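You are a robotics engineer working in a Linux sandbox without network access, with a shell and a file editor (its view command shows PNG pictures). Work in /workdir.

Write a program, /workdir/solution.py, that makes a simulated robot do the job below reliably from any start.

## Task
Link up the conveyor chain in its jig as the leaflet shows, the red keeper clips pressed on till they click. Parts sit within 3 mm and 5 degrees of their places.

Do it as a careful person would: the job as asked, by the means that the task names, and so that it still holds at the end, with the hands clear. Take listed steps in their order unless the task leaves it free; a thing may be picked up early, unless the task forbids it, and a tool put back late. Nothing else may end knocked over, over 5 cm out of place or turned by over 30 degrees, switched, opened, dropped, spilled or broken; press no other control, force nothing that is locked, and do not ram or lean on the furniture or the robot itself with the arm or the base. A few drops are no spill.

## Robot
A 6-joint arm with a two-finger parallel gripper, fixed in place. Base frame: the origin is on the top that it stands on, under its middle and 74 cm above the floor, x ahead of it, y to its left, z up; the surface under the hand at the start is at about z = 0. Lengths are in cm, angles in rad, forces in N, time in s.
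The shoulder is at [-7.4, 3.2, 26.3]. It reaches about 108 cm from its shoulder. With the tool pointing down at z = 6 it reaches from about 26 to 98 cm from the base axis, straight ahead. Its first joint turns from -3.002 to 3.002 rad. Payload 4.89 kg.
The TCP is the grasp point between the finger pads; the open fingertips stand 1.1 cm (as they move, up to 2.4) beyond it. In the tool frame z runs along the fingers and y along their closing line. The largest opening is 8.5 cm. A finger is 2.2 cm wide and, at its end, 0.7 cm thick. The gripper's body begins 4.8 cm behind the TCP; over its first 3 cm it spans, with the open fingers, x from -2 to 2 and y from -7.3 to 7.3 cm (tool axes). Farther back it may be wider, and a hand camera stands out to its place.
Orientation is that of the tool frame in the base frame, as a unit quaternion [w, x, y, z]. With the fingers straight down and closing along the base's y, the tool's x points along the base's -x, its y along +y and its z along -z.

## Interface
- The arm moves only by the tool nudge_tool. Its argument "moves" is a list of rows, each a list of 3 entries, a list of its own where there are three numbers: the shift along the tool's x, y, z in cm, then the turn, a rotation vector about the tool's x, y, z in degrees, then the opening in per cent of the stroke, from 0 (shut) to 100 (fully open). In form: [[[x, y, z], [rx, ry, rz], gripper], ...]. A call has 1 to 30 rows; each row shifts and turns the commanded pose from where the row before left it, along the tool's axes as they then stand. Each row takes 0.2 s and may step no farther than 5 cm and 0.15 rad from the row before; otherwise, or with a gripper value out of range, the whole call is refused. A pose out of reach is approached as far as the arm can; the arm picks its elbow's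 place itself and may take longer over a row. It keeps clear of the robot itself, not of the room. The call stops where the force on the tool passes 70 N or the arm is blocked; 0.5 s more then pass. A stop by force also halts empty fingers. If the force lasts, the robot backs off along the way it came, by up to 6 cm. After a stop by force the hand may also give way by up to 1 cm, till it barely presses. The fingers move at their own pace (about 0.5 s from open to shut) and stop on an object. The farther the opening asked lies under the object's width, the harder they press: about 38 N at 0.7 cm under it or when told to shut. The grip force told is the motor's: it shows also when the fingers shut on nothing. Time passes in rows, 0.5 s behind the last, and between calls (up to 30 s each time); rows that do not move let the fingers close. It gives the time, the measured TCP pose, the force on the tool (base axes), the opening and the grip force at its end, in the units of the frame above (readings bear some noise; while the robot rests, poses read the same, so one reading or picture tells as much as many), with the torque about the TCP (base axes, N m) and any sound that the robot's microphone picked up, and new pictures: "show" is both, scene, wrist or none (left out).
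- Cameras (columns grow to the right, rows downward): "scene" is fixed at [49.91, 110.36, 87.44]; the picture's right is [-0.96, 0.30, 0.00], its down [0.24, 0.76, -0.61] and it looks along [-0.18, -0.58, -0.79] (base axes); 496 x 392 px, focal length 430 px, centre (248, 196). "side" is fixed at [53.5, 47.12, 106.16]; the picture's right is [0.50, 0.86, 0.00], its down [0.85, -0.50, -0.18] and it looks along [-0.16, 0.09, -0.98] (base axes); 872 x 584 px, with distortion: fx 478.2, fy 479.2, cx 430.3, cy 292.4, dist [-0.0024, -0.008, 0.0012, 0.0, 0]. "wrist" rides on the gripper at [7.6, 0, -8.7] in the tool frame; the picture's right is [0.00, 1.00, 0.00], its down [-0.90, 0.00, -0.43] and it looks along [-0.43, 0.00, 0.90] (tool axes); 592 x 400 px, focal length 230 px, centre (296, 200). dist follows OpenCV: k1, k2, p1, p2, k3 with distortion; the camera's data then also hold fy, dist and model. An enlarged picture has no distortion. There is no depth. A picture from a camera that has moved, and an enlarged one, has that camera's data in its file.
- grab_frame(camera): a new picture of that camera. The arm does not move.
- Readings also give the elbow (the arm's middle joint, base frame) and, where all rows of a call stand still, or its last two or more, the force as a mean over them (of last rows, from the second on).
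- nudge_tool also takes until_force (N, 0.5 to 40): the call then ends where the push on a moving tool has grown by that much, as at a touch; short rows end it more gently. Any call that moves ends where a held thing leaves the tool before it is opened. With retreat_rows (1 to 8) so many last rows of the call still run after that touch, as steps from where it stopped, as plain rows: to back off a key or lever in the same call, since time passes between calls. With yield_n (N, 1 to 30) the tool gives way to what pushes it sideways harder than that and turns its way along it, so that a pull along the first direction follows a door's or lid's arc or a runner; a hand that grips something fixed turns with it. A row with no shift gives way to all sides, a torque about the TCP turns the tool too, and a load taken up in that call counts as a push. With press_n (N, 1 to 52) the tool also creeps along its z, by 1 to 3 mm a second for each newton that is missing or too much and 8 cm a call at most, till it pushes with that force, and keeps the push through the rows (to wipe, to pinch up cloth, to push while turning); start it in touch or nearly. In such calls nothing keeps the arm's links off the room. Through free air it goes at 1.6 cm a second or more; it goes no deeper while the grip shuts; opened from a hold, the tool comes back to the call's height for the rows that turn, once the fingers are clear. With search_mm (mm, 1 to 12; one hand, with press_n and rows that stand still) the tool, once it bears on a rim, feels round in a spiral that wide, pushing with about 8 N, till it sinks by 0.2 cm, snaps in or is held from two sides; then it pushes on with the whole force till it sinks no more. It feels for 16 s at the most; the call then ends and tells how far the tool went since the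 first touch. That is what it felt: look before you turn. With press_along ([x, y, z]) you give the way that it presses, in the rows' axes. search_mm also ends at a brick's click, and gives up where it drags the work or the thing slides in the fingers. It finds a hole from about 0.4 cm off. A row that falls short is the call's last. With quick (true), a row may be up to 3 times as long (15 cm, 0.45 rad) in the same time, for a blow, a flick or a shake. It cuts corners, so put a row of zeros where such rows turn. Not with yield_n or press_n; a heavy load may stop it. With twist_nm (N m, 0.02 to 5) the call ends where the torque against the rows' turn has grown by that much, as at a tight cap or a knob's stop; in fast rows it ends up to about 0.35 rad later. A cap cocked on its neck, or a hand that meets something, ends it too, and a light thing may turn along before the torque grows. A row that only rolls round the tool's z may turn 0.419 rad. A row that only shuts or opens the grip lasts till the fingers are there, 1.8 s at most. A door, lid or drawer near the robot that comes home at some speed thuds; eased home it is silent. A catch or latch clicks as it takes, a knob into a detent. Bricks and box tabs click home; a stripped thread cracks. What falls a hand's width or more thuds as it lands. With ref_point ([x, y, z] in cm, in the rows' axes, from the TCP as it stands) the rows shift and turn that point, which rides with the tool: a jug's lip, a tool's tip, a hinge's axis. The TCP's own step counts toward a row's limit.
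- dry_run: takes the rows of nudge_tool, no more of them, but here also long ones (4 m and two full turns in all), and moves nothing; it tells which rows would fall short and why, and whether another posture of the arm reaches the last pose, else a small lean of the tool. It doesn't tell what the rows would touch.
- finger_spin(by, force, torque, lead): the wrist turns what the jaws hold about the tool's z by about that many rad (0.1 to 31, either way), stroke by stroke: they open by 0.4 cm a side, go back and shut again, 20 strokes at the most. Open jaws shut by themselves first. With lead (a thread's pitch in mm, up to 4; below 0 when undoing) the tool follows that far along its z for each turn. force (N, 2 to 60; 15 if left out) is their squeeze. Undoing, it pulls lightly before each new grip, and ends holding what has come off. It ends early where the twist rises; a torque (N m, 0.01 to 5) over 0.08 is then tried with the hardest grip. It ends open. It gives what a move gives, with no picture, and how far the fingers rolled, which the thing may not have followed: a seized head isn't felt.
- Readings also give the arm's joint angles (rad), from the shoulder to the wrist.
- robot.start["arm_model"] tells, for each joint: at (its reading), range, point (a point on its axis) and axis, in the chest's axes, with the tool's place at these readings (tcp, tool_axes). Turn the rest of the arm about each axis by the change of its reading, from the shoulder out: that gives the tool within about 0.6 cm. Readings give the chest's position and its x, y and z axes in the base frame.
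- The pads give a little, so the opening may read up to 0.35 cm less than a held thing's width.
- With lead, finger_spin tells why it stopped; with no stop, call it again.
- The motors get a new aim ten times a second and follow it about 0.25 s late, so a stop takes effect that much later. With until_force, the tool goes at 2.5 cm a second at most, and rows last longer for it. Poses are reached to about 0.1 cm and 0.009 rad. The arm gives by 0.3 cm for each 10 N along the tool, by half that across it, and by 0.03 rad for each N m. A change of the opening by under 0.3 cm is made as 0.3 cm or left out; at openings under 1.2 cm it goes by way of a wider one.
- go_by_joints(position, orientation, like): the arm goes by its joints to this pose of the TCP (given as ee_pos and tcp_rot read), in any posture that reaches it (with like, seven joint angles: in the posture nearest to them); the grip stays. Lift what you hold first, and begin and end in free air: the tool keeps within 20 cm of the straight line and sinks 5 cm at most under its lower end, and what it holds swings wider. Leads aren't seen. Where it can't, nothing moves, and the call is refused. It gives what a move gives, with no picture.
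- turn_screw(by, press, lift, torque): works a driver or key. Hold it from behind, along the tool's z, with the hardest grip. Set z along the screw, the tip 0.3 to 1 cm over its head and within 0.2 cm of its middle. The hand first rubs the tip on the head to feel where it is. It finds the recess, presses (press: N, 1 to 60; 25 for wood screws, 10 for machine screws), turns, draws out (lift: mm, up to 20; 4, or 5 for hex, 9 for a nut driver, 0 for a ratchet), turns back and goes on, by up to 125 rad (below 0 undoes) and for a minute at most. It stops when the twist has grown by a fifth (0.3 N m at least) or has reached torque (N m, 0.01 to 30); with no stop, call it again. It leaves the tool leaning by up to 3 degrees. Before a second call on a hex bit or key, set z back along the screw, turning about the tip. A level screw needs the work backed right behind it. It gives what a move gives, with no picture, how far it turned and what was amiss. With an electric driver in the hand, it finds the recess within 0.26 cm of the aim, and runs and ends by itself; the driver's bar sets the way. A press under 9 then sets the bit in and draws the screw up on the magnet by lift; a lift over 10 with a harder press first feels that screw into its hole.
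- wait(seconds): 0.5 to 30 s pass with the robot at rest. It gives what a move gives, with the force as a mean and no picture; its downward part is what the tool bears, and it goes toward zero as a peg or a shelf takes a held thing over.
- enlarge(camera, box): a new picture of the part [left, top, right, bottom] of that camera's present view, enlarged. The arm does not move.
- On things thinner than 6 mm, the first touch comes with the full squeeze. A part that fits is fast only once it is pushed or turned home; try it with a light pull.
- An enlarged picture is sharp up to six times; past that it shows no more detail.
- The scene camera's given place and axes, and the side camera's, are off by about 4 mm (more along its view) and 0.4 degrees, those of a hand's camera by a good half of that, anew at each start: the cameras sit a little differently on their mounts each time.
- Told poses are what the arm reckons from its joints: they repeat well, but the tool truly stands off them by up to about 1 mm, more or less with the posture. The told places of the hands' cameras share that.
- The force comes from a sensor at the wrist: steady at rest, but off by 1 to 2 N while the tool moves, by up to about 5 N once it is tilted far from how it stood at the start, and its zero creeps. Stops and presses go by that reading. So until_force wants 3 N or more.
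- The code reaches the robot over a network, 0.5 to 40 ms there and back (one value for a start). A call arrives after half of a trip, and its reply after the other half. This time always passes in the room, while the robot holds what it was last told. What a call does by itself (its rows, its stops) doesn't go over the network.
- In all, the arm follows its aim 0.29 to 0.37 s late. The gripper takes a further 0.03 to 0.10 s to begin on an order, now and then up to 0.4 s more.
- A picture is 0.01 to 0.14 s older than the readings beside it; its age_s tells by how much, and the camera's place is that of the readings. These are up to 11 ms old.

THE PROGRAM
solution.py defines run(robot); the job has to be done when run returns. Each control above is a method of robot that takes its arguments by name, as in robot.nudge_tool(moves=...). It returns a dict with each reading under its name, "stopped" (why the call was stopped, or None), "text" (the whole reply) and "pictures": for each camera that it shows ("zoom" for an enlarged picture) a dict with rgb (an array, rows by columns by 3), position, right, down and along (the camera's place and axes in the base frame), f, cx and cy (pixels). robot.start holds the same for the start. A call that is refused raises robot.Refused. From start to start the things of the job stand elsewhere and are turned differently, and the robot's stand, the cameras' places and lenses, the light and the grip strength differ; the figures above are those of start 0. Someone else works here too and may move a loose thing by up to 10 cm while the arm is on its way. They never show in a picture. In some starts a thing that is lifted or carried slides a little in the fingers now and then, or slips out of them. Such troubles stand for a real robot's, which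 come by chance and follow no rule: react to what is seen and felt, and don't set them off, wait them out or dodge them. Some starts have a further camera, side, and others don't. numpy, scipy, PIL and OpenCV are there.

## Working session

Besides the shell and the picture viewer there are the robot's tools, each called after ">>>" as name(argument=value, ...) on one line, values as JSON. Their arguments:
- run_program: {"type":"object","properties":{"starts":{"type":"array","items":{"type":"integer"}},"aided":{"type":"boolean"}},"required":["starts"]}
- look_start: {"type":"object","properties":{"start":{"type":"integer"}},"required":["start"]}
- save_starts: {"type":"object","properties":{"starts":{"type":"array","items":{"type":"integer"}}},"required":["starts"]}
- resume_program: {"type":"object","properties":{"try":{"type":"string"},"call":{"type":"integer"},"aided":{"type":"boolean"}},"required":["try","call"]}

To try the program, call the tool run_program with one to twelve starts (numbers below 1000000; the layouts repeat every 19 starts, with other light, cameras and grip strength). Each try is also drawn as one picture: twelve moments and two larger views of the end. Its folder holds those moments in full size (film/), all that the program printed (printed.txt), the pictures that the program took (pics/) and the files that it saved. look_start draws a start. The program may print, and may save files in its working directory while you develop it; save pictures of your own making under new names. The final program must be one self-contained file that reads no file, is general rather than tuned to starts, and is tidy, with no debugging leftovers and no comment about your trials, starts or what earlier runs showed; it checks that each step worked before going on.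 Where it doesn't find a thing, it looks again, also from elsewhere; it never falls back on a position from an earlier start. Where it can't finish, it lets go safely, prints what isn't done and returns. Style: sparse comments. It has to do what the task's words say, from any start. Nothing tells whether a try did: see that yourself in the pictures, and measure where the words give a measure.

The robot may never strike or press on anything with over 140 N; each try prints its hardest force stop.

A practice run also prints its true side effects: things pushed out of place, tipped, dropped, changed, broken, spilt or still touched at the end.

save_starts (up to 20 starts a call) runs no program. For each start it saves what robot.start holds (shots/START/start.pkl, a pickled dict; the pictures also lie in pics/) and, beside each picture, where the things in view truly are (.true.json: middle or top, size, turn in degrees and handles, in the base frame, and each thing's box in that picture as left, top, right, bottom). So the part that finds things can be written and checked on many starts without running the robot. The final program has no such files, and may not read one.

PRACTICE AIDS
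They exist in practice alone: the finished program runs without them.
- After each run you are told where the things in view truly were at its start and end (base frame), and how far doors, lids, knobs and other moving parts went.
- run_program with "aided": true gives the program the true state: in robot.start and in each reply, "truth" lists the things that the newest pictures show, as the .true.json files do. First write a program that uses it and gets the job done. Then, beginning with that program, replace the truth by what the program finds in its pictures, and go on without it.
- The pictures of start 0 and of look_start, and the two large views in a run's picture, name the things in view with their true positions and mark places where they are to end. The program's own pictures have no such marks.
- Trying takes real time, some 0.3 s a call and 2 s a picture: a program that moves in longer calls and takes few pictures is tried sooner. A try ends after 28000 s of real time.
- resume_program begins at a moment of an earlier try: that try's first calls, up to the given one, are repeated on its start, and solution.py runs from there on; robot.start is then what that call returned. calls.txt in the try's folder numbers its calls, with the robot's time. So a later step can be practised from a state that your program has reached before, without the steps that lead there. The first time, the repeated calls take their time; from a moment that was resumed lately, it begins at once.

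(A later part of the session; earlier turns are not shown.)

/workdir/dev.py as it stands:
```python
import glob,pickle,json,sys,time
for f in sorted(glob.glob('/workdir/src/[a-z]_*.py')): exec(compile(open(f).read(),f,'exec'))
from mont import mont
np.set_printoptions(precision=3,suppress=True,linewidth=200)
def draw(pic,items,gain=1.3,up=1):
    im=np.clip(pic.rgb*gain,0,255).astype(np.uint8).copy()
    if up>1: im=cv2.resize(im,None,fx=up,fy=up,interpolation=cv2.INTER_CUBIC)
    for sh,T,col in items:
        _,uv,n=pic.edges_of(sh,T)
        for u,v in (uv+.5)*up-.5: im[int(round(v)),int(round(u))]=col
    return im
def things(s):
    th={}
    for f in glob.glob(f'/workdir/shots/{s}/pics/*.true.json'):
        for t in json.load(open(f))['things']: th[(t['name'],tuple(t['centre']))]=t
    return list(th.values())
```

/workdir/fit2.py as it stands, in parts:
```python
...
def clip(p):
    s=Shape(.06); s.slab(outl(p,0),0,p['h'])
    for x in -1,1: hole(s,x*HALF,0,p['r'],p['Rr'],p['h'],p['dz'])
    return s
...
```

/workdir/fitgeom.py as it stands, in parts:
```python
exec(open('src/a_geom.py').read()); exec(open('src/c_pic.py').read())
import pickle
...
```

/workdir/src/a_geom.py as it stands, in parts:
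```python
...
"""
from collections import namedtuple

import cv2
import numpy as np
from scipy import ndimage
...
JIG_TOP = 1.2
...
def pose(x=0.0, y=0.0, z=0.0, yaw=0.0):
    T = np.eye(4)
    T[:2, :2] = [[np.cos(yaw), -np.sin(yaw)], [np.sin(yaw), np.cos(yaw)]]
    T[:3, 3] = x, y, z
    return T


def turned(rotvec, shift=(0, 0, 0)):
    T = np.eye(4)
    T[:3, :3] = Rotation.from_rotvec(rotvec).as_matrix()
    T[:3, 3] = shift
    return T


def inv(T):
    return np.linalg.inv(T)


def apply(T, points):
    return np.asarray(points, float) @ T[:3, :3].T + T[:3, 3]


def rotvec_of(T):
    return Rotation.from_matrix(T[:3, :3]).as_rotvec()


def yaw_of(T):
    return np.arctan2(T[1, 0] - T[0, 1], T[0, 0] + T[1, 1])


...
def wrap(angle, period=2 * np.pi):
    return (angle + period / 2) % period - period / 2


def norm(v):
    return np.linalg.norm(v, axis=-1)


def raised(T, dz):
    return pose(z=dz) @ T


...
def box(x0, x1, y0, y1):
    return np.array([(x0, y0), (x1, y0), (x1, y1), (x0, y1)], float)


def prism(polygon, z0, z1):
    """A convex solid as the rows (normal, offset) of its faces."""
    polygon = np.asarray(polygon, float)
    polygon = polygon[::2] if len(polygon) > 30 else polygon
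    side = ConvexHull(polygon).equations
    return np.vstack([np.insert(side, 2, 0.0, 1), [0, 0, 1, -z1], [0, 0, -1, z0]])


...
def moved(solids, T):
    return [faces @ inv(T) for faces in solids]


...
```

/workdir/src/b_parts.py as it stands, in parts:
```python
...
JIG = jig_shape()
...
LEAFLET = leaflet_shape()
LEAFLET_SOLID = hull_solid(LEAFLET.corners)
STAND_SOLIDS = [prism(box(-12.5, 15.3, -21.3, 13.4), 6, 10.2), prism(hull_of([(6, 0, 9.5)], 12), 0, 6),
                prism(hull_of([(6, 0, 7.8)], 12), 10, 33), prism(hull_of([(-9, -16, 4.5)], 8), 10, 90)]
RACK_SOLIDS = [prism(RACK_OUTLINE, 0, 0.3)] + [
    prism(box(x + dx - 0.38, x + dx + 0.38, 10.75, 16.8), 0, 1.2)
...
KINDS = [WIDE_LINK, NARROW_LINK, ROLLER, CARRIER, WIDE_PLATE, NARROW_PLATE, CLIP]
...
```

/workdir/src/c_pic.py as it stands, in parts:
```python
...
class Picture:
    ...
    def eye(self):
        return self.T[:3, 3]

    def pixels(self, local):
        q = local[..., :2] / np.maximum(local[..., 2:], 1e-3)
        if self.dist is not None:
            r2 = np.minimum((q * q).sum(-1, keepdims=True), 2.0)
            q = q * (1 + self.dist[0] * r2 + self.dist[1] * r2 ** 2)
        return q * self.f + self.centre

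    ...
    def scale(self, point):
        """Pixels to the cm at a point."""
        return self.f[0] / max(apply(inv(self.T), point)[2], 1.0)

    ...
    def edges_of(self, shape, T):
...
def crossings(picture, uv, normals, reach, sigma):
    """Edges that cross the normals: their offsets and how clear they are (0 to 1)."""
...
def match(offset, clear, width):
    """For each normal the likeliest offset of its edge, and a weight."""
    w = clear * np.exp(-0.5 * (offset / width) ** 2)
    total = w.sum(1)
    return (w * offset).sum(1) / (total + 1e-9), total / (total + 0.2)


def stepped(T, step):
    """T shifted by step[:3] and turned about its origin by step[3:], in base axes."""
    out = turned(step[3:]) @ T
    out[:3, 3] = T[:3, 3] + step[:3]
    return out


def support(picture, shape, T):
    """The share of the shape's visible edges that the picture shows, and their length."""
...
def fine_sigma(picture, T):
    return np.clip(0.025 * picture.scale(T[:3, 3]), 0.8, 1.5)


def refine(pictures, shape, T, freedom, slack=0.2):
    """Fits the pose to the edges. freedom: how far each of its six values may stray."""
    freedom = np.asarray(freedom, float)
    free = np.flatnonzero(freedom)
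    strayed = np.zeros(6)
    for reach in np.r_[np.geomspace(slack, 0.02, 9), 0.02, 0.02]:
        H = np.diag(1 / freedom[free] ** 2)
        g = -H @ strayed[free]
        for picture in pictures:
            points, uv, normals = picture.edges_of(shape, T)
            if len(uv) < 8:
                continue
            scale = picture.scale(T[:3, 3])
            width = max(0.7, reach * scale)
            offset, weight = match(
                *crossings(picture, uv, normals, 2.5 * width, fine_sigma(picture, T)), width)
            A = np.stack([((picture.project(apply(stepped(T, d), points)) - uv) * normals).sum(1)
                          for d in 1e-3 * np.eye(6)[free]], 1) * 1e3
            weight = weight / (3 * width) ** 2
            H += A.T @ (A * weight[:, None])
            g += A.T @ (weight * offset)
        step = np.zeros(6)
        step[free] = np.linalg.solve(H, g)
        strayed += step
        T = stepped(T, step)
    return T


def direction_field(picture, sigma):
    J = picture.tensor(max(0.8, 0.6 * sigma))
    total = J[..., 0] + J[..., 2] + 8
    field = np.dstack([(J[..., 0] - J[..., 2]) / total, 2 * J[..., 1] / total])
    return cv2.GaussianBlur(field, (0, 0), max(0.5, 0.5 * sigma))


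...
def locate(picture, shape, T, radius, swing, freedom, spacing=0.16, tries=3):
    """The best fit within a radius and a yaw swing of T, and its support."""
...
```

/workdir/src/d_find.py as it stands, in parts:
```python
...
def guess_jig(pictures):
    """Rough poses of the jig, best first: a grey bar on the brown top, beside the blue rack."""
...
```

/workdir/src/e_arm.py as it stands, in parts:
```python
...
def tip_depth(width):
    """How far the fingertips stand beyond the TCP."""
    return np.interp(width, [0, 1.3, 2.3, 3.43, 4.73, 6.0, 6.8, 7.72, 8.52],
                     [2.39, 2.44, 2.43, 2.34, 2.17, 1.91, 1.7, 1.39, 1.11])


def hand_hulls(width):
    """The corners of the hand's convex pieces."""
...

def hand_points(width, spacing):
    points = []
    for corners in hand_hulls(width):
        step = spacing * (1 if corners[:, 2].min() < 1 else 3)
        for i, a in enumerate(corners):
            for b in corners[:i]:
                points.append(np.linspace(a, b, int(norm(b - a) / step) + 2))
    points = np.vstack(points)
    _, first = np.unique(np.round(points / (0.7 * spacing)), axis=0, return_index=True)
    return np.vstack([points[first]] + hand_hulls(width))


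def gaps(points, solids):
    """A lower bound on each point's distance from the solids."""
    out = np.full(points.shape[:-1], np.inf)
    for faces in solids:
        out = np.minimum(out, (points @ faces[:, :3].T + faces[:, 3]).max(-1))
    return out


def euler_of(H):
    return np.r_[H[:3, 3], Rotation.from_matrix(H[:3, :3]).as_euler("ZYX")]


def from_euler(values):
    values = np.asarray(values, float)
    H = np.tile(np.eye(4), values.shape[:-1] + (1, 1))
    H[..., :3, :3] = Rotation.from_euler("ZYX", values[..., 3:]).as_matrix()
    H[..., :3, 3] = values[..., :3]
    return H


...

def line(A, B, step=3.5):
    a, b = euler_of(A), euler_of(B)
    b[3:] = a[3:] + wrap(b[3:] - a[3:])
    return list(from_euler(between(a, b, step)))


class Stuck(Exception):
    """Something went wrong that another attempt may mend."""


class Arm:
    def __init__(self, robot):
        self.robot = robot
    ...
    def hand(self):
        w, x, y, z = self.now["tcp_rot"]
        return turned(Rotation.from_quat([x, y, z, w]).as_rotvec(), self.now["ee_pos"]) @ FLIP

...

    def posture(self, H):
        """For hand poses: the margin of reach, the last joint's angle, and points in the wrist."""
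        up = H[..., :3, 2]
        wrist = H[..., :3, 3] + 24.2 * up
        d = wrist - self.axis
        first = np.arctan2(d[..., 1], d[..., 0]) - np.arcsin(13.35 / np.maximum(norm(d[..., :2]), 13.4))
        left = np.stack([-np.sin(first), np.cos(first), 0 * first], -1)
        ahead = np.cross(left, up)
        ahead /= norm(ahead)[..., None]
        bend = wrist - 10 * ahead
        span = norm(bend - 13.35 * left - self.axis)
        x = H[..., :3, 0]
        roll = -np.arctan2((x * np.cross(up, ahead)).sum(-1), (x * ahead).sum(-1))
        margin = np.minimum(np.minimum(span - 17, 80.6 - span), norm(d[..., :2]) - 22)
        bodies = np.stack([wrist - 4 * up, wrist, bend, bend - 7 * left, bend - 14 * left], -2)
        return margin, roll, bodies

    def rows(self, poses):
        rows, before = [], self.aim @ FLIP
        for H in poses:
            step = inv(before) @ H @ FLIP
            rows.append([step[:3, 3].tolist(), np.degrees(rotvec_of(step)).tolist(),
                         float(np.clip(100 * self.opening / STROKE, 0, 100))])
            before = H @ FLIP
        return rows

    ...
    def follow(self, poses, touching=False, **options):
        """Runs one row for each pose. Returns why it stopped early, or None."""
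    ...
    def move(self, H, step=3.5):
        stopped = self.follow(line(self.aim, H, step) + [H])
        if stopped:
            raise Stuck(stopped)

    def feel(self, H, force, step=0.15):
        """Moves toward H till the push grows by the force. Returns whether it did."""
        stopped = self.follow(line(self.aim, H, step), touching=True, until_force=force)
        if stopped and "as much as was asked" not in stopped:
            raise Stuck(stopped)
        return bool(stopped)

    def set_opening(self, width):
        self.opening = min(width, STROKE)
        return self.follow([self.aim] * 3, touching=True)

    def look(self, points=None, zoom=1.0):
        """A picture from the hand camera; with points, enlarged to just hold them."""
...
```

View /workdir/tmp/a.png

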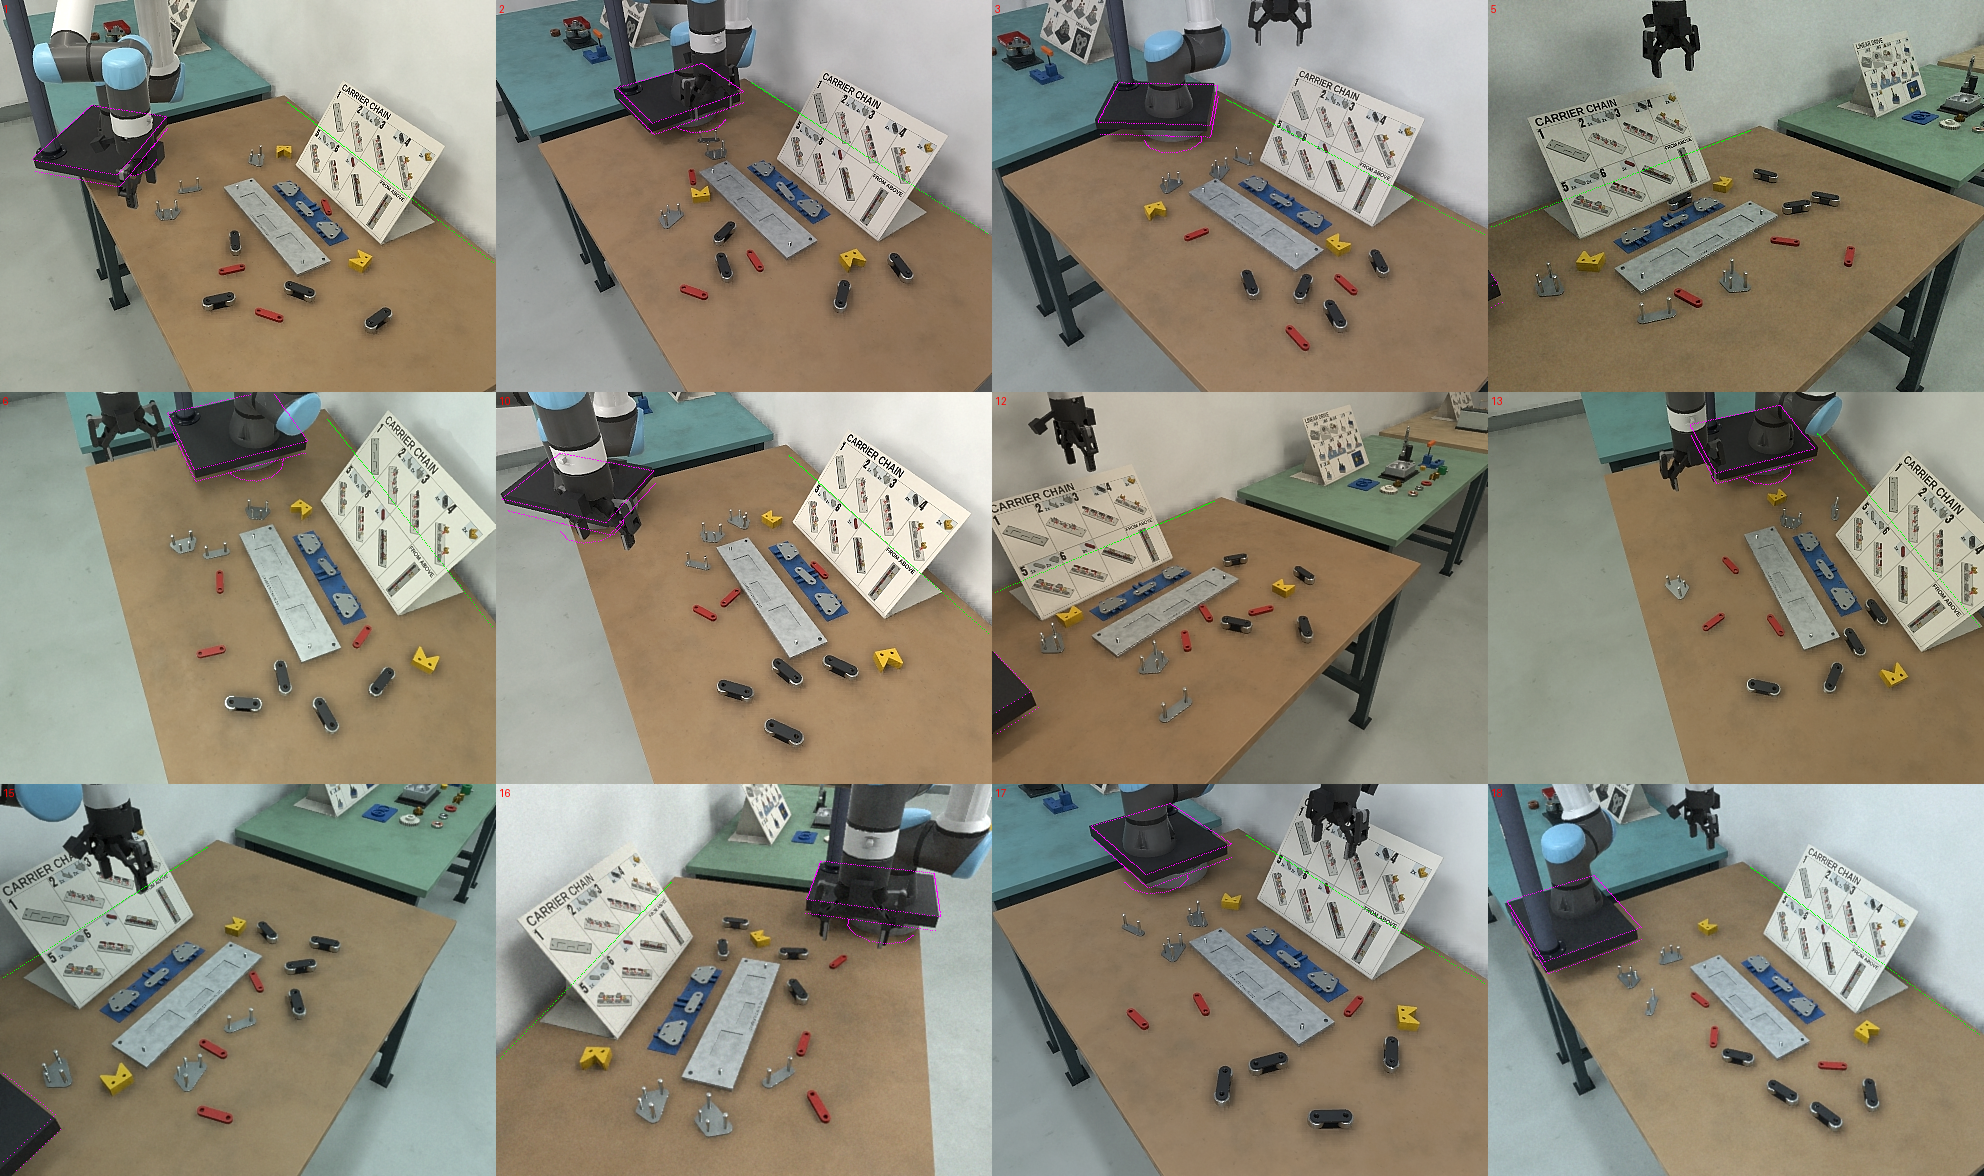

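```bash
cd /workdir && python - <<'E'
s=open('src/a_geom.py').read()
s=s.replace('''from collections import namedtuple
''','''from collections import namedtuple
from copy import copy
from functools import lru_cache
''')
open('src/a_geom.py','w').write(s)

s=open('src/b_parts.py').read()
s=s.replace('''RACK_SOLIDS = [''','''WALL = prism(box(-200, 200, 45, 90), -10, 200)
RACK_SOLIDS = [''')
open('src/b_parts.py','w').write(s)

s=open('src/c_pic.py').read()
s=s.replace('''    def pixels(self, local):''','''    def within(self, frame):
        """The same picture, placed in another frame."""
        other = copy(self)
        other.T, other.blockers = inv(frame) @ self.T, moved(self.blockers, inv(frame))
        return other

    def pixels(self, local):''')
a=s.index('def refine('); b=s.index('def direction_field')
s=s[:a]+'''def refine(pictures, shape, T, freedom, slack=0.2, camera_freedom=(0,) * 6):
    """Fits the pose to the edges. freedom: how far each of its six values may stray.

    With camera_freedom, the camera's place on its mount is fitted too, in the pictures themselves.
    """
    freedom = np.r_[freedom, camera_freedom].astype(float)
    free = np.flatnonzero(freedom)
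    strayed = np.zeros(12)
    for reach in np.r_[np.geomspace(slack, 0.02, 9), 0.02, 0.02]:
        H = np.diag(1 / freedom[free] ** 2)
        g = -H @ strayed[free]
        for picture in pictures:
            points, uv, normals = picture.edges_of(shape, T)
            if len(uv) < 8:
                continue
            width = max(0.7, reach * picture.scale(apply(T, points.mean(0))))
            offset, weight = match(
                *crossings(picture, uv, normals, 2.5 * width, fine_sigma(picture, T)), width)
            nudged = [inv(picture.T @ turned(d[9:], d[6:9])) @ stepped(T, d[:6])
                      for d in 1e-3 * np.eye(12)[free]]
            A = np.stack([((picture.pixels(apply(N, points)) - uv) * normals).sum(1) for N in nudged], 1) * 1e3
            weight = weight / (3 * width) ** 2
            H += A.T @ (A * weight[:, None])
            g += A.T @ (weight * offset)
        step = np.zeros(12)
        step[free] = np.linalg.solve(H, g)
        strayed += step
        T = stepped(T, step[:6])
        for picture in pictures:
            picture.T = picture.T @ turned(step[9:], step[6:9])
    return T


'''+s[b:]
open('src/c_pic.py','w').write(s)

s=open('src/e_arm.py').read()
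a=s.index('def hand_points('); b=s.index('def gaps(')
s=s[:a]+'''@lru_cache(200)
def hand_points(width, spacing):
    """Points on the hand: this far apart on the fingers, three times as far on its body."""
    points = []
    for corners in hand_hulls(width):
        step = spacing * (1 if corners[:, 2].min() < 1 else 3)
        lines = np.vstack([np.linspace(a, b, int(norm(b - a) / step) + 2)
                           for i, a in enumerate(corners) for b in corners[:i]])
        points += [corners, lines[np.unique(np.round(lines / step), axis=0, return_index=True)[1]]]
    return np.vstack(points)


'''+s[b:]
a=s.index('def euler_of('); b=s.index('class Stuck')
s=s[:a]+'''def line(A, B, step=3.5):
    """Poses after A up to B, close enough together for one row each."""
    twist, shift = rotvec_of(B @ inv(A)), B[:3, 3] - A[:3, 3]
    n = max(1, int(np.ceil(max(norm(shift) / step, norm(twist) / 0.13))))
    return [stepped(A, np.r_[shift, twist] * i / n) for i in range(1, n + 1)]


def leaning(x, y, z, yaw, pitch=0.0):
    return pose(x, y, z, yaw) @ turned([0, pitch, 0])


'''+s[b:]
s=s.replace('''        bodies = np.stack([wrist - 4 * up, wrist, bend, bend - 7 * left, bend - 14 * left], -2)
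''','''        bodies = np.stack([wrist - 4 * up, wrist, bend, bend - 7 * left, bend - 12 * left], -2)
''')
s=s.replace('''    def rows(self, poses):''','''    def swing(self, stations):
        """Poses through the stations, going round the base and never past the last joint's stop."""
        values = []
        for H in stations:
            d = H[:3, 3] - self.axis
            angles = Rotation.from_matrix(H[:3, :3]).as_euler("ZYX")
            bearing = np.arctan2(d[1], d[0])
            near = bearing - 0.3 - self.posture(H)[1]
            values.append(np.r_[norm(d[:2]), bearing, H[2, 3], near + wrap(angles[0] - near), angles[1:]])
        poses = []
        for a, b in zip(values, values[1:]):
            d = abs(b - a)
            length = norm(d[:3] * (1, max(a[0], b[0]), 1))
            n = int(np.ceil(max(length / 3.5, d[3:].sum() / 0.135, 1)))
            for r, bearing, z, *angles in np.linspace(a, b, n + 1)[np.r_[1:n + 1, n]]:
                place = self.axis[0] + r * np.cos(bearing), self.axis[1] + r * np.sin(bearing), z
                poses.append(turned(Rotation.from_euler("ZYX", angles).as_rotvec(), place))
        return poses

    def rows(self, poses):''')
open('src/e_arm.py','w').write(s)
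E
cat > src/f_bench.py <<'E'


# ---------------------------------------------------------------- what stands where

class Part:
    def __init__(self, kind, T, quality=1.0):
        self.kind, self.T, self.quality = kind, T, quality
        self.centre = apply(T, kind.shape.middle)
        self.solids = moved(kind.shape.solids, T)


class Bench:
    def __init__(self, jig, leaflet):
        self.jig, self.leaflet = jig, leaflet
        self.loose, self.fitted = [], []

    def fixtures(self):
        return moved([LEAFLET_SOLID], self.leaflet) + moved([WALL], self.jig) + STAND_SOLIDS

    def clutter(self, near, without=None):
        """The solids of the jig, the rack and the parts around a point."""
        solids = moved(JIG.solids + RACK_SOLIDS, self.jig)
        for part in self.loose + self.fitted:
            if part is not without and norm(part.centre[:2] - near[:2]) < 16:
                solids += part.solids
        return solids
E
cat > src/g_job.py <<'E'


# ---------------------------------------------------------------- the job

TRAVEL_HEIGHT = 6.5


class Fitter:
    def __init__(self, robot):
        self.robot = robot
        self.arm = Arm(robot)
        self.bench = None
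        self.held = None

    # ---- getting about

    def outline(self, width=None):
        """Points on the hand and on what it holds, in the hand's frame."""
        points = hand_points(round(width or self.arm.opening, 1), 1.2)
        if self.held:
            points = np.vstack([points, apply(self.held.T, self.held.kind.shape.corners[::4])])
        return points

    def allowed(self, poses, points, room=1.0):
        """Which of the hand's poses are in reach and clear of the leaflet, the wall and the stand."""
        poses = np.array(poses)
        margin, roll, bodies = self.arm.posture(poses)
        good = (margin > 0) & (abs(roll) < 2.95)
        fixtures = self.bench.fixtures()
        good &= gaps(bodies, fixtures).min(1) > 6.5 + room
        for i in np.flatnonzero(good):
            good[i] = gaps(apply(poses[i], points), fixtures).min() > room
        return good

    def route(self, A, B):
        points = self.outline()
        floor = min([TRAVEL_HEIGHT] + [apply(H, points)[:, 2].min() for H in (A, B)]) - 0.7
        detours = [[]] + [[raised(A, dz), raised(B, dz)] for dz in (3, 10)]
        for y, z in (-3, 16), (-15, 16), (-15, 35):
            hub = apply(self.bench.jig, (0, y, z))
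            turns = [self.upright_at(hub, H) for H in (A, B)]
            detours += [turns[:1], turns[1:], turns, [raised(A, 10)] + turns + [raised(B, 10)]]
        for room in 2.0, 0.7, 0.0:
            for detour in detours:
                poses = self.arm.swing([A] + detour + [B])
                if (self.allowed(poses, points, room).all()
                        and min(apply(H, points)[:, 2].min() for H in poses) > floor):
                    return poses
        return None

    def upright_at(self, place, like):
        """An upright pose at the place with the last joint as it stands in another pose."""
        H = pose(*place)
        return pose(*place, self.arm.posture(H)[1] - np.clip(self.arm.posture(like)[1], -2.8, 2.8))

    def travel(self, H):
        poses = self.route(self.arm.aim, H)
        if poses is None:
            raise Stuck("no clear way")
        stopped = self.arm.follow(poses)
        if stopped:
            raise Stuck(stopped)

    def view_from(self, place, height, yaws, pitches=(0,)):
        """Moves the camera to this height, aimed at the place, in the first turn that is allowed."""
        for pitch in pitches:
            for yaw in yaws:
                H = leaning(0, 0, 0, yaw, pitch)
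                ray = H[:3, :3] @ (0.2, 0, -1)
                H[:3, 3] = place + ray * height / ray[2] - (H @ self.arm.mount)[:3, 3]
                if self.allowed([H], self.outline(), 2.0)[0] and self.route(self.arm.aim, H):
                    self.travel(H)
                    return True
        return False

    # ---- learning the bench

    def find_jig(self):
        pictures = [Picture(p) for p in self.robot.start["pictures"].values()]
        jig = guess_jig(pictures)[0]
        jig = best_fit(pictures, JIG, jig, 2.5, 0.08, 0.5)
        self.bench = Bench(jig, best_fit(pictures, LEAFLET, jig @ pose(2, 22), 12, 0.2, 0.7))

    def calibrate(self):
        bench, arm = self.bench, self.arm
        pictures = []
        start = yaw_of(arm.hand)
        for turn, x, pitch in (0, 0, 0), (0.5, -6, 0.35), (1, 6, -0.3), (2, 0, 0.3), (3, 6, 0), (3.5, -6, -0.3):
            yaws = arm.posture(arm.hand)[1] + yaw_of(arm.hand) - 2.4 + turn * 1.37 + np.array([0, 0.3, -0.3])
            if self.view_from(apply(bench.jig, (x, 1.5, JIG_TOP)), 22, yaws, (pitch, pitch / 2, 0)):
                pictures.append(arm.look(apply(bench.jig, JIG.corners)))
                dbg_picture(self, pictures[-1], "cal")  #DBG
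        jig = best_fit(pictures, JIG, bench.jig, 2.5, 0.06, 0.3)
        bench.jig = refine(pictures, JIG, jig, [1, 1, 0.1, 0, 0, 0.05], 0.35, [0.25] * 3 + [0.005] * 3)
        arm.correction = inv(pictures[0].told) @ pictures[0].T
        dbg("calibrated", bench.jig[:3, 3], np.degrees(yaw_of(bench.jig)), arm.correction[:3, 3], np.degrees(rotvec_of(arm.correction)), [round(support(p, JIG, bench.jig)[0], 2) for p in pictures])  #DBG

    def survey(self):
        bench, arm = self.bench, self.arm
        for x, y in (-24, 14), (-24, -18), (2, -18), (28, -18), (28, 14), (2, 10):
            place = apply(bench.jig, (x, y, 0))
            d = place[:2] - arm.axis[:2]
            place[:2] = arm.axis[:2] + d * np.clip(norm(d), 30, 88) / norm(d)
            bearing = np.arctan2(d[1], d[0]) + (np.pi if norm(d) < 45 else 0)
            if self.view_from(place, 38, bearing + np.array([0, 0.6, -0.6, 1.2, -1.2, 1.8, -1.8]), (0, -0.2, 0.2)):
                picture = arm.look()
                dbg_picture(self, picture, "survey")  #DBG

    def work(self):
        self.find_jig()
        self.arm.set_opening(0)
        self.calibrate()
        self.survey()
        dbg_touch(self)  #DBG


def run(robot):
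    Fitter(robot).work()
E
cat >> src/d_find.py <<'E'


def best_fit(pictures, shape, T, radius, swing, spacing):
    """The level pose near T from the picture that shows most of the shape."""
    fits = [locate(p, shape, T, radius, swing, [2, 2, 0, 0, 0, 0.1], spacing)[0] for p in pictures]
    return max(zip(pictures, fits), key=lambda f: evidence(f[0], shape, f[1]))[1]


def evidence(picture, shape, T):
    share, length = support(picture, shape, T)
    return (share - 0.3) * length
E
cat > src/z_debug.py <<'E'


import pickle as _pickle, time as _time
np.set_printoptions(precision=3, suppress=True, linewidth=200)
_n = [0, 0]
_t0 = _time.time()


def dbg(*a):
    print(f"[{_n[1]:3d}|{_time.time() - _t0:4.0f}]", *[round(float(x), 3) if isinstance(x, (float, np.floating)) else x for x in a], flush=True)


def dbg_call(arm, part, options):
    _n[1] += 1
    now = arm.now
    sound = {k: v for k, v in now.items() if "sound" in k or "heard" in k}
    if now["stopped"] or any(sound.values()) or options:
        dbg("   call", len(part), options, "t", now["time"], "hand", arm.hand[:3, 3], "F", np.array(now["wrist_force"]), "w", now["width"], (now["stopped"] or "")[:70], sound)


def dbg_picture(job, picture, name, **more):
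    _n[0] += 1
    b = job.bench
    data = dict(rgb=picture.rgb.astype(np.uint8), told=picture.told, T=picture.T, f=picture.f, centre=picture.centre,
                blockers=picture.blockers, hand=job.arm.hand, width=job.arm.width, jig=b.jig, leaflet=b.leaflet,
                loose=[(KINDS.index(p.kind), p.T) for p in b.loose], fitted=[(KINDS.index(p.kind), p.T) for p in b.fitted],
                held=job.held and (KINDS.index(job.held.kind), job.held.T), **more)
    _pickle.dump(data, open(f"p{_n[0]:03d}_{name}.pkl", "wb"))
    dbg("   picture", _n[0], name)


def dbg_touch(job):
    arm, b = job.arm, job.bench
    for w, x, y in (0, 5, 4), (0, -15, 4), (0, 15, 4), (3.3, 5, 3), (5.7, 16, 2):
        arm.set_opening(w)
        H = b.jig @ pose(x, y, 1.2 + tip_depth(arm.width))
        if abs(arm.posture(H)[1]) > 2: H = H @ pose(yaw=np.pi)
        job.travel(raised(H, 6))
        arm.move(raised(H, 0.6))
        arm.feel(raised(H, -0.5), 4, 0.06)
        f = job.robot.wait(seconds=0.5)
        dbg("touch", w, arm.width, x, y, "dz", arm.hand[2, 3] - H[2, 3], f["wrist_force"], f["mean force"] if "mean force" in f else None)
        arm.move(raised(H, 6))
E
cat > build.py <<'E'
import glob,sys,re
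final='final' in sys.argv
out=''
for f in sorted(glob.glob('/workdir/src/[a-z]_*.py')):
    if final and 'z_debug' in f: continue
    s=open(f).read()
    if final: s=''.join(l for l in s.splitlines(True) if '#DBG' not in l)
    out+=s
for f in sys.argv[1:]:
    if f.endswith('.py'): out+='\n'+open(f).read()
compile(out,'solution.py','exec')
open('/workdir/solution.py','w').write(out)
print(out.count('\n'),'lines')
E
cat >> dev.py <<'E'
def load(fn):
    d=pickle.load(open(fn,'rb'))
    T=d['told']
    p=Picture(dict(rgb=d['rgb'],right=T[:3,0],down=T[:3,1],along=T[:3,2],position=T[:3,3],f=d['f'][0],cx=d['centre'][0]+.5,cy=d['centre'][1]+.5),None,d['blockers'])
    p.T=d['T']
    b=Bench(d['jig'],d['leaflet'])
    b.loose=[Part(KINDS[k],T) for k,T in d['loose']]; b.fitted=[Part(KINDS[k],T) for k,T in d['fitted']]
    return p,b,d
E
cat > fake.py <<'E'
exec(open('/workdir/dev.py').read())
class Fake:
    """moves without a simulator, to check the planner"""
    class Refused(Exception): pass
    def __init__(s,n):
        s.start=pickle.load(open(f'/workdir/shots/{n}/start.pkl','rb')); s.now=dict(s.start)
        w,x,y,z=s.now['tcp_rot']; s.T=turned(Rotation.from_quat([x,y,z,w]).as_rotvec(),s.now['ee_pos']); s.rows=0
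    def nudge_tool(s,moves,**k):
        assert len(moves)<=30
        for d,r,g in moves:
            assert norm(np.array(d))<5 and norm(np.radians(r))<.15,(d,r)
            s.T=s.T@turned(np.radians(r),d); s.rows+=1
        x,y,z,w=Rotation.from_matrix(s.T[:3,:3]).as_quat()
        s.now=dict(s.now,ee_pos=s.T[:3,3].tolist(),tcp_rot=[w,x,y,z],width=g*.0855,stopped=None)
        return s.now
E
cat > t6.py <<'E'
exec(open('fake.py').read())
print(len(hand_points(3,1.2)),len(hand_points(3,.35)))
for s in range(19):
    r=Fake(s); j=Fitter(r); t=time.time(); j.find_jig(); j.arm.set_opening(0)
    res=[]
    vf=j.view_from
    def spy(*a):
        ok=vf(*a); res.append(ok and round(float(j.arm.posture(j.arm.hand)[1]),1)); return False
    j.view_from=spy
    try: j.calibrate()
    except ValueError: pass
    j.survey()
    print(s,res,r.rows,round(time.time()-t,1))
E
python t6.py
```

```text
546 3165
0 [2.1, 1.4, 1.6, -0.4, -1.7, -2.7, 2.7, -0.3, -0.2, -0.2, -0.2, -0.2] 168 1.2
1 [2.7, 1.4, 1.5, -0.4, -1.8, -2.5, -0.3, 2.7, -0.3, -0.2, -0.2, -0.2] 187 1.2
2 [2.6, 1.3, 1.7, -0.4, -1.7, -2.7, 2.7, 2.8, -0.2, -0.2, -0.2, -0.3] 198 1.3
3 [2.1, 1.3, 1.7, -0.4, -1.7, -2.7, 2.7, 2.8, -0.2, -0.2, -0.2, -0.3] 186 1.2
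4 [2.5, 1.4, 1.5, -0.4, -1.8, -2.5, -0.3, 2.7, -0.3, -0.2, -0.2, -0.2] 186 1.2
5 [2.0, 1.4, 1.6, -0.4, -1.7, -2.7, 2.7, -0.3, -0.2, -0.2, -0.2, -0.2] 169 1.1
6 [2.9, 1.3, 1.7, -0.4, -1.7, -2.7, 2.7, 2.8, -0.2, -0.2, -0.2, -0.3] 203 1.1
7 [2.0, 1.4, 1.6, -0.4, -1.7, -2.7, 2.7, -0.3, -0.2, -0.2, -0.2, -0.2] 169 1.2
8 [2.3, 1.4, 1.5, -0.4, -1.8, -2.5, -0.3, 2.7, -0.3, -0.2, -0.2, -0.2] 181 1.2
9 [2.8, 1.4, 1.5, -0.4, -1.8, -2.5, -0.3, 2.7, -0.3, -0.2, -0.2, -0.2] 191 1.2
10 [2.7, 1.5, 1.4, -0.3, -1.8, -2.5, -0.3, 2.7, -0.2, -0.2, -0.2, -0.2] 173 1.1
11 [2.7, 1.5, 1.3, -0.3, -1.8, -2.4, -0.2, -0.2, -0.3, 2.7, -0.3, -0.2] 188 1.2
12 [1.8, 1.3, 1.7, -0.4, -1.7, -2.7, 2.7, 2.8, -0.2, -0.2, -0.2, -0.3] 187 1.2
13 [2.9, 1.3, 1.7, -0.4, -1.7, -2.7, 2.7, 2.8, -0.2, -0.2, -0.2, -0.3] 205 1.3
14 [-2.8, 1.4, 1.5, -0.4, -1.8, -2.5, -0.3, 2.7, -0.3, -0.2, -0.2, -0.2] 206 1.2
15 [2.2, 1.3, 1.7, -0.4, -1.7, -2.7, 2.7, 2.8, -0.2, -0.2, -0.2, -0.3] 195 1.2
16 [2.0, 1.6, 1.3, -0.3, -1.8, -2.4, -0.2, -0.2, -0.3, 2.7, -0.3, -0.2] 176 1.3
17 [2.0, 1.4, 1.6, -0.4, -1.7, -2.6, 2.7, 2.8, -0.2, -0.2, -0.2, -0.2] 179 1.2
18 [1.8, 1.5, 1.5, -0.4, -1.8, -2.5, -0.3, 2.8, -0.2, -0.2, -0.2, -0.2] 186 1.2
```

```bash
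cd /workdir && python - <<'E'
s=open('src/g_job.py').read()
a=s.index("        start = yaw_of(arm.hand)"); b=s.index("            if self.view_from(apply(bench.jig, (x, 1.5")
s=s[:a]+'''        for turn, x, pitch in (-2.6, 0, 0), (-1.7, -6, 0.35), (-0.9, 6, -0.3), (0.2, 0, 0.3), (1.3, 6, 0), (2.2, -6, -0.3):
            yaws = arm.bearing(bench.jig[:3, 3]) + turn + np.array([0, 0.3, -0.3])
'''+s[b:]
s=s.replace("bearing = np.arctan2(d[1], d[0]) + (np.pi if norm(d) < 45 else 0)","bearing = arm.bearing(place) + (np.pi if norm(d) < 45 else 0)")
open('src/g_job.py','w').write(s)
s=open('src/e_arm.py').read()
s=s.replace('''    def posture(self, H):''','''    def bearing(self, point):
        return np.arctan2(point[1] - self.axis[1], point[0] - self.axis[0])

    def posture(self, H):''')
s=s.replace('''            bearing = np.arctan2(d[1], d[0])
            near''','''            bearing = self.bearing(H[:3, 3])
            near''')
open('src/e_arm.py','w').write(s)
E
python t6.py | head -5; python build.py
```

```text
546 3165
0 [2.3, 1.1, 0.8, -0.3, -1.4, -2.6, 2.7, -0.3, -0.2, -0.2, -0.2, -0.2] 170 1.5
1 [2.3, 1.2, 0.7, -0.3, -1.5, -2.5, -0.3, 2.7, -0.3, -0.2, -0.2, -0.2] 181 1.6
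2 [2.3, 1.0, 0.8, -0.3, -1.4, -2.6, 2.7, 2.8, -0.2, -0.2, -0.2, -0.3] 194 1.6
3 [2.3, 1.0, 0.8, -0.3, -1.4, -2.6, 2.7, 2.8, -0.2, -0.2, -0.2, -0.3] 188 1.6
992 lines
```

>>> run_program(starts=[2,5,10])

```text
start 2: the program ran to its end; ended at 103 s after 56 calls; force stops 0; side effects: none; picture: runs/010_start2/film.png
truly, at the start (base frame, cm): wide pin link middle [46.1, -31.8, 2.1], turned 110.0 degrees; wide side plate middle [44.5, 1.0, 1.4], turned 0.0 degrees; narrow pin link middle [20.6, -3.7, 2.1], turned 60.0 degrees; narrow side plate middle [56.5, -0.5, 1.4], turned -1.0 degrees; wide pin link middle [29.0, -5.8, 2.1], turned -106.0 degrees; wide side plate middle [65.5, 1.0, 1.4], turned 0.0 degrees; black roller link middle [69.1, -29.7, 1.2], turned -18.0 degrees; black roller link middle [60.2, -23.5, 1.2], turned -70.0 degrees; black roller link middle [91.0, -12.9, 1.2], turned 124.0 degrees; black roller link middle [93.2, 4.1, 1.2], turned -17.0 degrees; yellow vee carrier middle [43.7, -20.7, 1.2], turned 66.0 degrees; yellow vee carrier middle [85.2, -3.5, 1.2], turned -102.0 degrees; red keeper clip middle [34.7, -18.2, 0.5], turned -24.0 degrees; red keeper clip middle [71.2, -22.1, 0.5], turned -9.0 degrees; red keeper clip middle [70.6, -38.8, 0.5], turned -148.0 degrees; leaflet middle [63.4, 17.2, 13.3], turned -1.0 degrees
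truly, at the end (base frame, cm): wide pin link middle [46.1, -31.8, 2.1], turned 110.0 degrees; wide side plate middle [44.5, 1.0, 1.4], turned 0.0 degrees; narrow pin link middle [20.6, -3.7, 2.1], turned 60.0 degrees; narrow side plate middle [56.5, -0.5, 1.4], turned -1.0 degrees; wide pin link middle [29.0, -5.8, 2.1], turned -106.0 degrees; wide side plate middle [65.5, 1.0, 1.4], turned 0.0 degrees; black roller link middle [69.1, -29.7, 1.2], turned -18.0 degrees; black roller link middle [60.2, -23.5, 1.2], turned -70.0 degrees; black roller link middle [91.0, -12.9, 1.2], turned 124.0 degrees; black roller link middle [93.2, 4.1, 1.2], turned -17.0 degrees; yellow vee carrier middle [43.7, -20.7, 1.2], turned 66.0 degrees; yellow vee carrier middle [85.2, -3.5, 1.2], turned -102.0 degrees; red keeper clip middle [34.7, -18.2, 0.5], turned -24.0 degrees; red keeper clip middle [71.2, -22.1, 0.5], turned -9.0 degrees; red keeper clip middle [70.6, -38.8, 0.5], turned -148.0 degrees; leaflet middle [63.4, 17.2, 13.3], turned -1.0 degrees
[  2|   6]    picture 1 cal
[  3|   8]    picture 2 cal
[  4|  10]    picture 3 cal
[  5|  13]    picture 4 cal
[  6|  15]    picture 5 cal
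[  7|  17]    picture 6 cal
[  7|  18] calibrated [ 54.944 -12.528  -0.017] -0.052 [0.312 0.033 0.217] [-0.057 -0.113 -0.146] [0.82, 0.84, 0.78, 0.81, 0.87, 0.86]
[  9|  24]    picture 7 survey
[ 10|  26]    picture 8 survey
[ 11|  29]    picture 9 survey
[ 12|  31]    picture 10 survey
[ 13|  33]    picture 11 survey
[ 14|  35]    picture 12 survey
[ 18|  40]    call 19 {'until_force': 4} t 60.0 hand [59.98 -8.55  3.6 ] F [-0.2 -0.3  0.2] w 0.0 stopped in row 14: the force on the tool changed by as much as was ask {}
[ 18|  40] touch 0 0.0 5 4 dz 0.027 [0.0, 0.1, -0.1] [-0.12, -0.14, 0.36]
[ 23|  45]    call 19 {'until_force': 4} t 69.8 hand [40.   -8.53  3.61] F [-0.2  0.1  0.4] w 0.0 stopped in row 12: the force on the tool changed by as much as was ask {}
[ 23|  45] touch 0 0.0 -15 4 dz 0.037 [-0.1, -0.1, 1.1] [-0.26, 0.03, 0.82]
[ 28|  52]    call 20 {'until_force': 4} t 80.8 hand [70.03 -8.56  3.61] F [-0.7 -0.3  0.8] w 0.0 stopped in row 15: the force on the tool changed by as much as was ask {}
[ 28|  52] touch 0 0.0 15 4 dz 0.037 [-0.5, -0.1, 0.5] [-0.5, -0.14, 0.32]
[ 33|  57]    call 19 {'until_force': 4} t 90.7 hand [59.93 -9.55  3.55] F [-0.2  0.1  0.9] w 3.28 stopped in row 14: the force on the tool changed by as much as was ask {}
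[ 33|  58] touch 3.3 3.28 5 3 dz 0.015 [-0.5, 0.0, 1.0] [-0.38, 0.08, 0.67]
[ 38|  62]    call 18 {'until_force': 4} t 100.7 hand [ 70.96 -10.53   3.18] F [-0.4 -0.4  0.7] w 5.68 stopped in row 14: the force on the tool changed by as much as was ask {}
[ 38|  63] touch 5.7 5.68 16 2 dz 0.021 [-0.4, 0.2, 0.6] [-0.42, -0.2, 0.78]

start 5: the program ran to its end; ended at 93 s after 56 calls; force stops 0; side effects: none; picture: runs/010_start5/film.png
truly, at the start (base frame, cm): wide pin link middle [35.8, 50.4, 2.1], turned 169.0 degrees; wide side plate middle [8.1, 44.2, 1.4], turned 92.0 degrees; narrow pin link middle [32.7, 33.5, 2.1], turned 64.0 degrees; narrow side plate middle [10.2, 55.0, 1.4], turned 90.0 degrees; wide pin link middle [10.6, 22.3, 2.1], turned 170.0 degrees; wide side plate middle [9.0, 65.5, 1.4], turned 90.0 degrees; black roller link middle [8.7, 89.0, 1.2], turned 16.0 degrees; black roller link middle [26.5, 81.9, 1.2], turned -117.0 degrees; black roller link middle [3.1, 61.8, 1.2], turned -86.0 degrees; black roller link middle [29.1, 90.7, 1.2], turned -155.0 degrees; yellow vee carrier middle [10.2, 32.1, 1.2], turned 39.0 degrees; yellow vee carrier middle [4.1, 76.3, 1.2], turned 114.0 degrees; red keeper clip middle [33.0, 40.7, 0.5], turned -169.0 degrees; red keeper clip middle [47.4, 75.0, 0.5], turned 118.0 degrees; red keeper clip middle [33.8, 68.9, 0.5], turned 34.0 degrees; leaflet middle [-10.7, 55.5, 13.3], turned 92.0 degrees
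truly, at the end (base frame, cm): wide pin link middle [35.8, 50.4, 2.1], turned 169.0 degrees; wide side plate middle [8.1, 44.2, 1.4], turned 92.0 degrees; narrow pin link middle [32.7, 33.5, 2.1], turned 64.0 degrees; narrow side plate middle [10.2, 55.0, 1.4], turned 90.0 degrees; wide pin link middle [10.6, 22.3, 2.1], turned 170.0 degrees; wide side plate middle [9.0, 65.5, 1.4], turned 90.0 degrees; black roller link middle [8.7, 89.0, 1.2], turned 16.0 degrees; black roller link middle [26.5, 81.9, 1.2], turned -117.0 degrees; black roller link middle [3.1, 61.8, 1.2], turned -86.0 degrees; black roller link middle [29.1, 90.7, 1.2], turned -155.0 degrees; yellow vee carrier middle [10.2, 32.1, 1.2], turned 39.0 degrees; yellow vee carrier middle [4.1, 76.3, 1.2], turned 114.0 degrees; red keeper clip middle [33.0, 40.7, 0.5], turned -169.0 degrees; red keeper clip middle [47.4, 75.0, 0.5], turned 118.0 degrees; red keeper clip middle [33.8, 68.9, 0.5], turned 34.0 degrees; leaflet middle [-10.7, 55.5, 13.3], turned 92.0 degrees
[  2|   5]    picture 1 cal
[  3|   7]    picture 2 cal
[  4|   9]    picture 3 cal
[  5|  12]    picture 4 cal
[  6|  14]    picture 5 cal
[  7|  16]    picture 6 cal
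[  7|  18] calibrated [22.598 55.062 -0.034] 89.985 [-0.308 -0.16   0.354] [ 0.088 -0.328  0.026] [0.77, 0.82, 0.76, 0.81, 0.84, 0.86]
[  9|  23]    picture 7 survey
[ 10|  25]    picture 8 survey
[ 11|  27]    picture 9 survey
[ 12|  29]    picture 10 survey
[ 13|  31]    picture 11 survey
[ 14|  33]    picture 12 survey
[ 18|  36]    call 19 {'until_force': 4} t 50.8 hand [18.51 60.07  3.65] F [ 0.8 -0.2  0.7] w 0.0 stopped in row 13: the force on the tool changed by as much as was ask {}
[ 18|  37] touch 0 0.0 5 4 dz 0.094 [0.7, -0.1, 0.1] [0.7, -0.04, 0.3]
[ 23|  42]    call 19 {'until_force': 4} t 60.4 hand [18.62 40.02  3.61] F [-0.2 -0.2  0. ] w 0.0 stopped in row 12: the force on the tool changed by as much as was ask {}
[ 23|  43] touch 0 0.0 -15 4 dz 0.054 [0.1, -0.2, 0.0] [0.05, -0.33, 0.19]
[ 28|  48]    call 18 {'until_force': 4} t 71.0 hand [18.62 70.08  3.61] F [ 0.1 -0.1  0.7] w 0.0 stopped in row 13: the force on the tool changed by as much as was ask {}
[ 28|  49] touch 0 0.0 15 4 dz 0.054 [0.0, -0.2, -0.1] [0.02, -0.19, 0.04]
[ 33|  54]    call 19 {'until_force': 4} t 80.7 hand [19.58 60.1   3.56] F [0.  0.5 0.3] w 3.29 stopped in row 14: the force on the tool changed by as much as was ask {}
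[ 33|  55] touch 3.3 3.29 5 3 dz 0.043 [0.4, 0.1, 0.7] [0.1, 0.28, 0.4]
[ 38|  59]    call 19 {'until_force': 4} t 90.6 hand [20.65 71.01  3.18] F [ 0.4 -0.2  0.2] w 5.67 stopped in row 14: the force on the tool changed by as much as was ask {}
[ 38|  60] touch 5.7 5.67 16 2 dz 0.036 [0.8, -0.4, 0.1] [0.76, -0.15, 0.25]

start 10: the program ran to its end; ended at 96 s after 55 calls; force stops 0; side effects: none; picture: runs/010_start10/film.png
truly, at the start (base frame, cm): wide pin link middle [2.3, 38.2, 2.1], turned -78.0 degrees; wide side plate middle [2.1, 61.3, 1.4], turned 40.0 degrees; narrow pin link middle [14.7, 39.0, 2.1], turned 92.0 degrees; narrow side plate middle [10.3, 68.0, 1.4], turned 54.0 degrees; wide pin link middle [-7.2, 43.7, 2.1], turned 72.0 degrees; wide side plate middle [17.6, 75.5, 1.4], turned 40.0 degrees; black roller link middle [47.8, 61.9, 1.2], turned 91.0 degrees; black roller link middle [53.4, 73.8, 1.2], turned 83.0 degrees; black roller link middle [40.2, 70.9, 1.2], turned -116.0 degrees; black roller link middle [35.2, 81.5, 1.2], turned -101.0 degrees; yellow vee carrier middle [-10.1, 52.8, 1.2], turned 62.0 degrees; yellow vee carrier middle [29.9, 91.1, 1.2], turned -59.0 degrees; red keeper clip middle [23.2, 51.7, 0.5], turned -20.0 degrees; red keeper clip middle [29.9, 47.5, 0.5], turned 76.0 degrees; red keeper clip middle [6.0, 70.9, 0.5], turned 48.0 degrees
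truly, at the end (base frame, cm): wide pin link middle [2.3, 38.2, 2.1], turned -78.0 degrees; wide side plate middle [2.1, 61.3, 1.4], turned 40.0 degrees; narrow pin link middle [14.7, 39.0, 2.1], turned 92.0 degrees; narrow side plate middle [10.3, 68.0, 1.4], turned 54.0 degrees; wide pin link middle [-7.2, 43.7, 2.1], turned 72.0 degrees; wide side plate middle [17.6, 75.5, 1.4], turned 40.0 degrees; black roller link middle [47.8, 61.9, 1.2], turned 91.0 degrees; black roller link middle [53.4, 73.8, 1.2], turned 83.0 degrees; black roller link middle [40.2, 70.9, 1.2], turned -116.0 degrees; black roller link middle [35.2, 81.5, 1.2], turned -101.0 degrees; yellow vee carrier middle [-10.1, 52.8, 1.2], turned 62.0 degrees; yellow vee carrier middle [29.9, 91.1, 1.2], turned -59.0 degrees; red keeper clip middle [23.2, 51.7, 0.5], turned -20.0 degrees; red keeper clip middle [29.9, 47.5, 0.5], turned 76.0 degrees; red keeper clip middle [6.0, 70.9, 0.5], turned 48.0 degrees; leaflet middle [-4.2, 80.7, 13.3], turned 46.0 degrees
[  2|   5]    picture 1 cal
[  3|   7]    picture 2 cal
[  4|   9]    picture 3 cal
[  5|  11]    picture 4 cal
[  6|  13]    picture 5 cal
[  7|  15]    picture 6 cal
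[  7|  17] calibrated [19.477 58.251 -0.013] 45.07 [-0.007  0.145 -0.287] [ 0.175  0.214 -0.231] [0.83, 0.86, 0.8, 0.83, 0.88, 0.86]
[  8|  20]    picture 7 survey
[  9|  23]    picture 8 survey
[ 10|  25]    picture 9 survey
[ 11|  27]    picture 10 survey
[ 12|  29]    picture 11 survey
[ 13|  31]    picture 12 survey
[ 17|  35]    call 19 {'until_force': 4} t 51.5 hand [20.23 64.64  3.61] F [-0.4 -0.5  0.6] w 0.0 stopped in row 14: the force on the tool changed by as much as was ask {}
[ 17|  35] touch 0 0.0 5 4 dz 0.033 [-0.5, -0.6, 0.3] [-0.44, -0.4, 0.26]
[ 22|  40]    call 19 {'until_force': 4} t 62.2 hand [ 6.1  50.47  3.59] F [-0.7 -0.6  0.1] w 0.0 stopped in row 14: the force on the tool changed by as much as was ask {}
[ 22|  41] touch 0 0.0 -15 4 dz 0.013 [-0.4, -0.7, -0.1] [-0.6, -0.7, -0.06]
[ 27|  47]    call 19 {'until_force': 4} t 73.5 hand [27.25 71.71  3.61] F [-0.8 -0.1  0. ] w 0.0 stopped in row 14: the force on the tool changed by as much as was ask {}
[ 27|  47] touch 0 0.0 15 4 dz 0.033 [-1.1, 0.0, -0.3] [-0.84, -0.19, -0.25]
[ 32|  52]    call 18 {'until_force': 4} t 83.6 hand [20.88 63.88  3.53] F [-0.6 -0.3  0.6] w 3.28 stopped in row 14: the force on the tool changed by as much as was ask {}
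[ 32|  53] touch 3.3 3.28 5 3 dz -0.009 [-0.7, -0.3, 0.2] [-0.57, -0.29, 0.37]
[ 37|  58]    call 19 {'until_force': 4} t 94.0 hand [29.33 71.01  3.15] F [ 0.6 -1.2  0.7] w 5.68 stopped in row 15: the force on the tool changed by as much as was ask {}
[ 37|  58] touch 5.7 5.68 16 2 dz -0.012 [0.6, -1.1, 0.6] [0.62, -0.97, 0.57]
```

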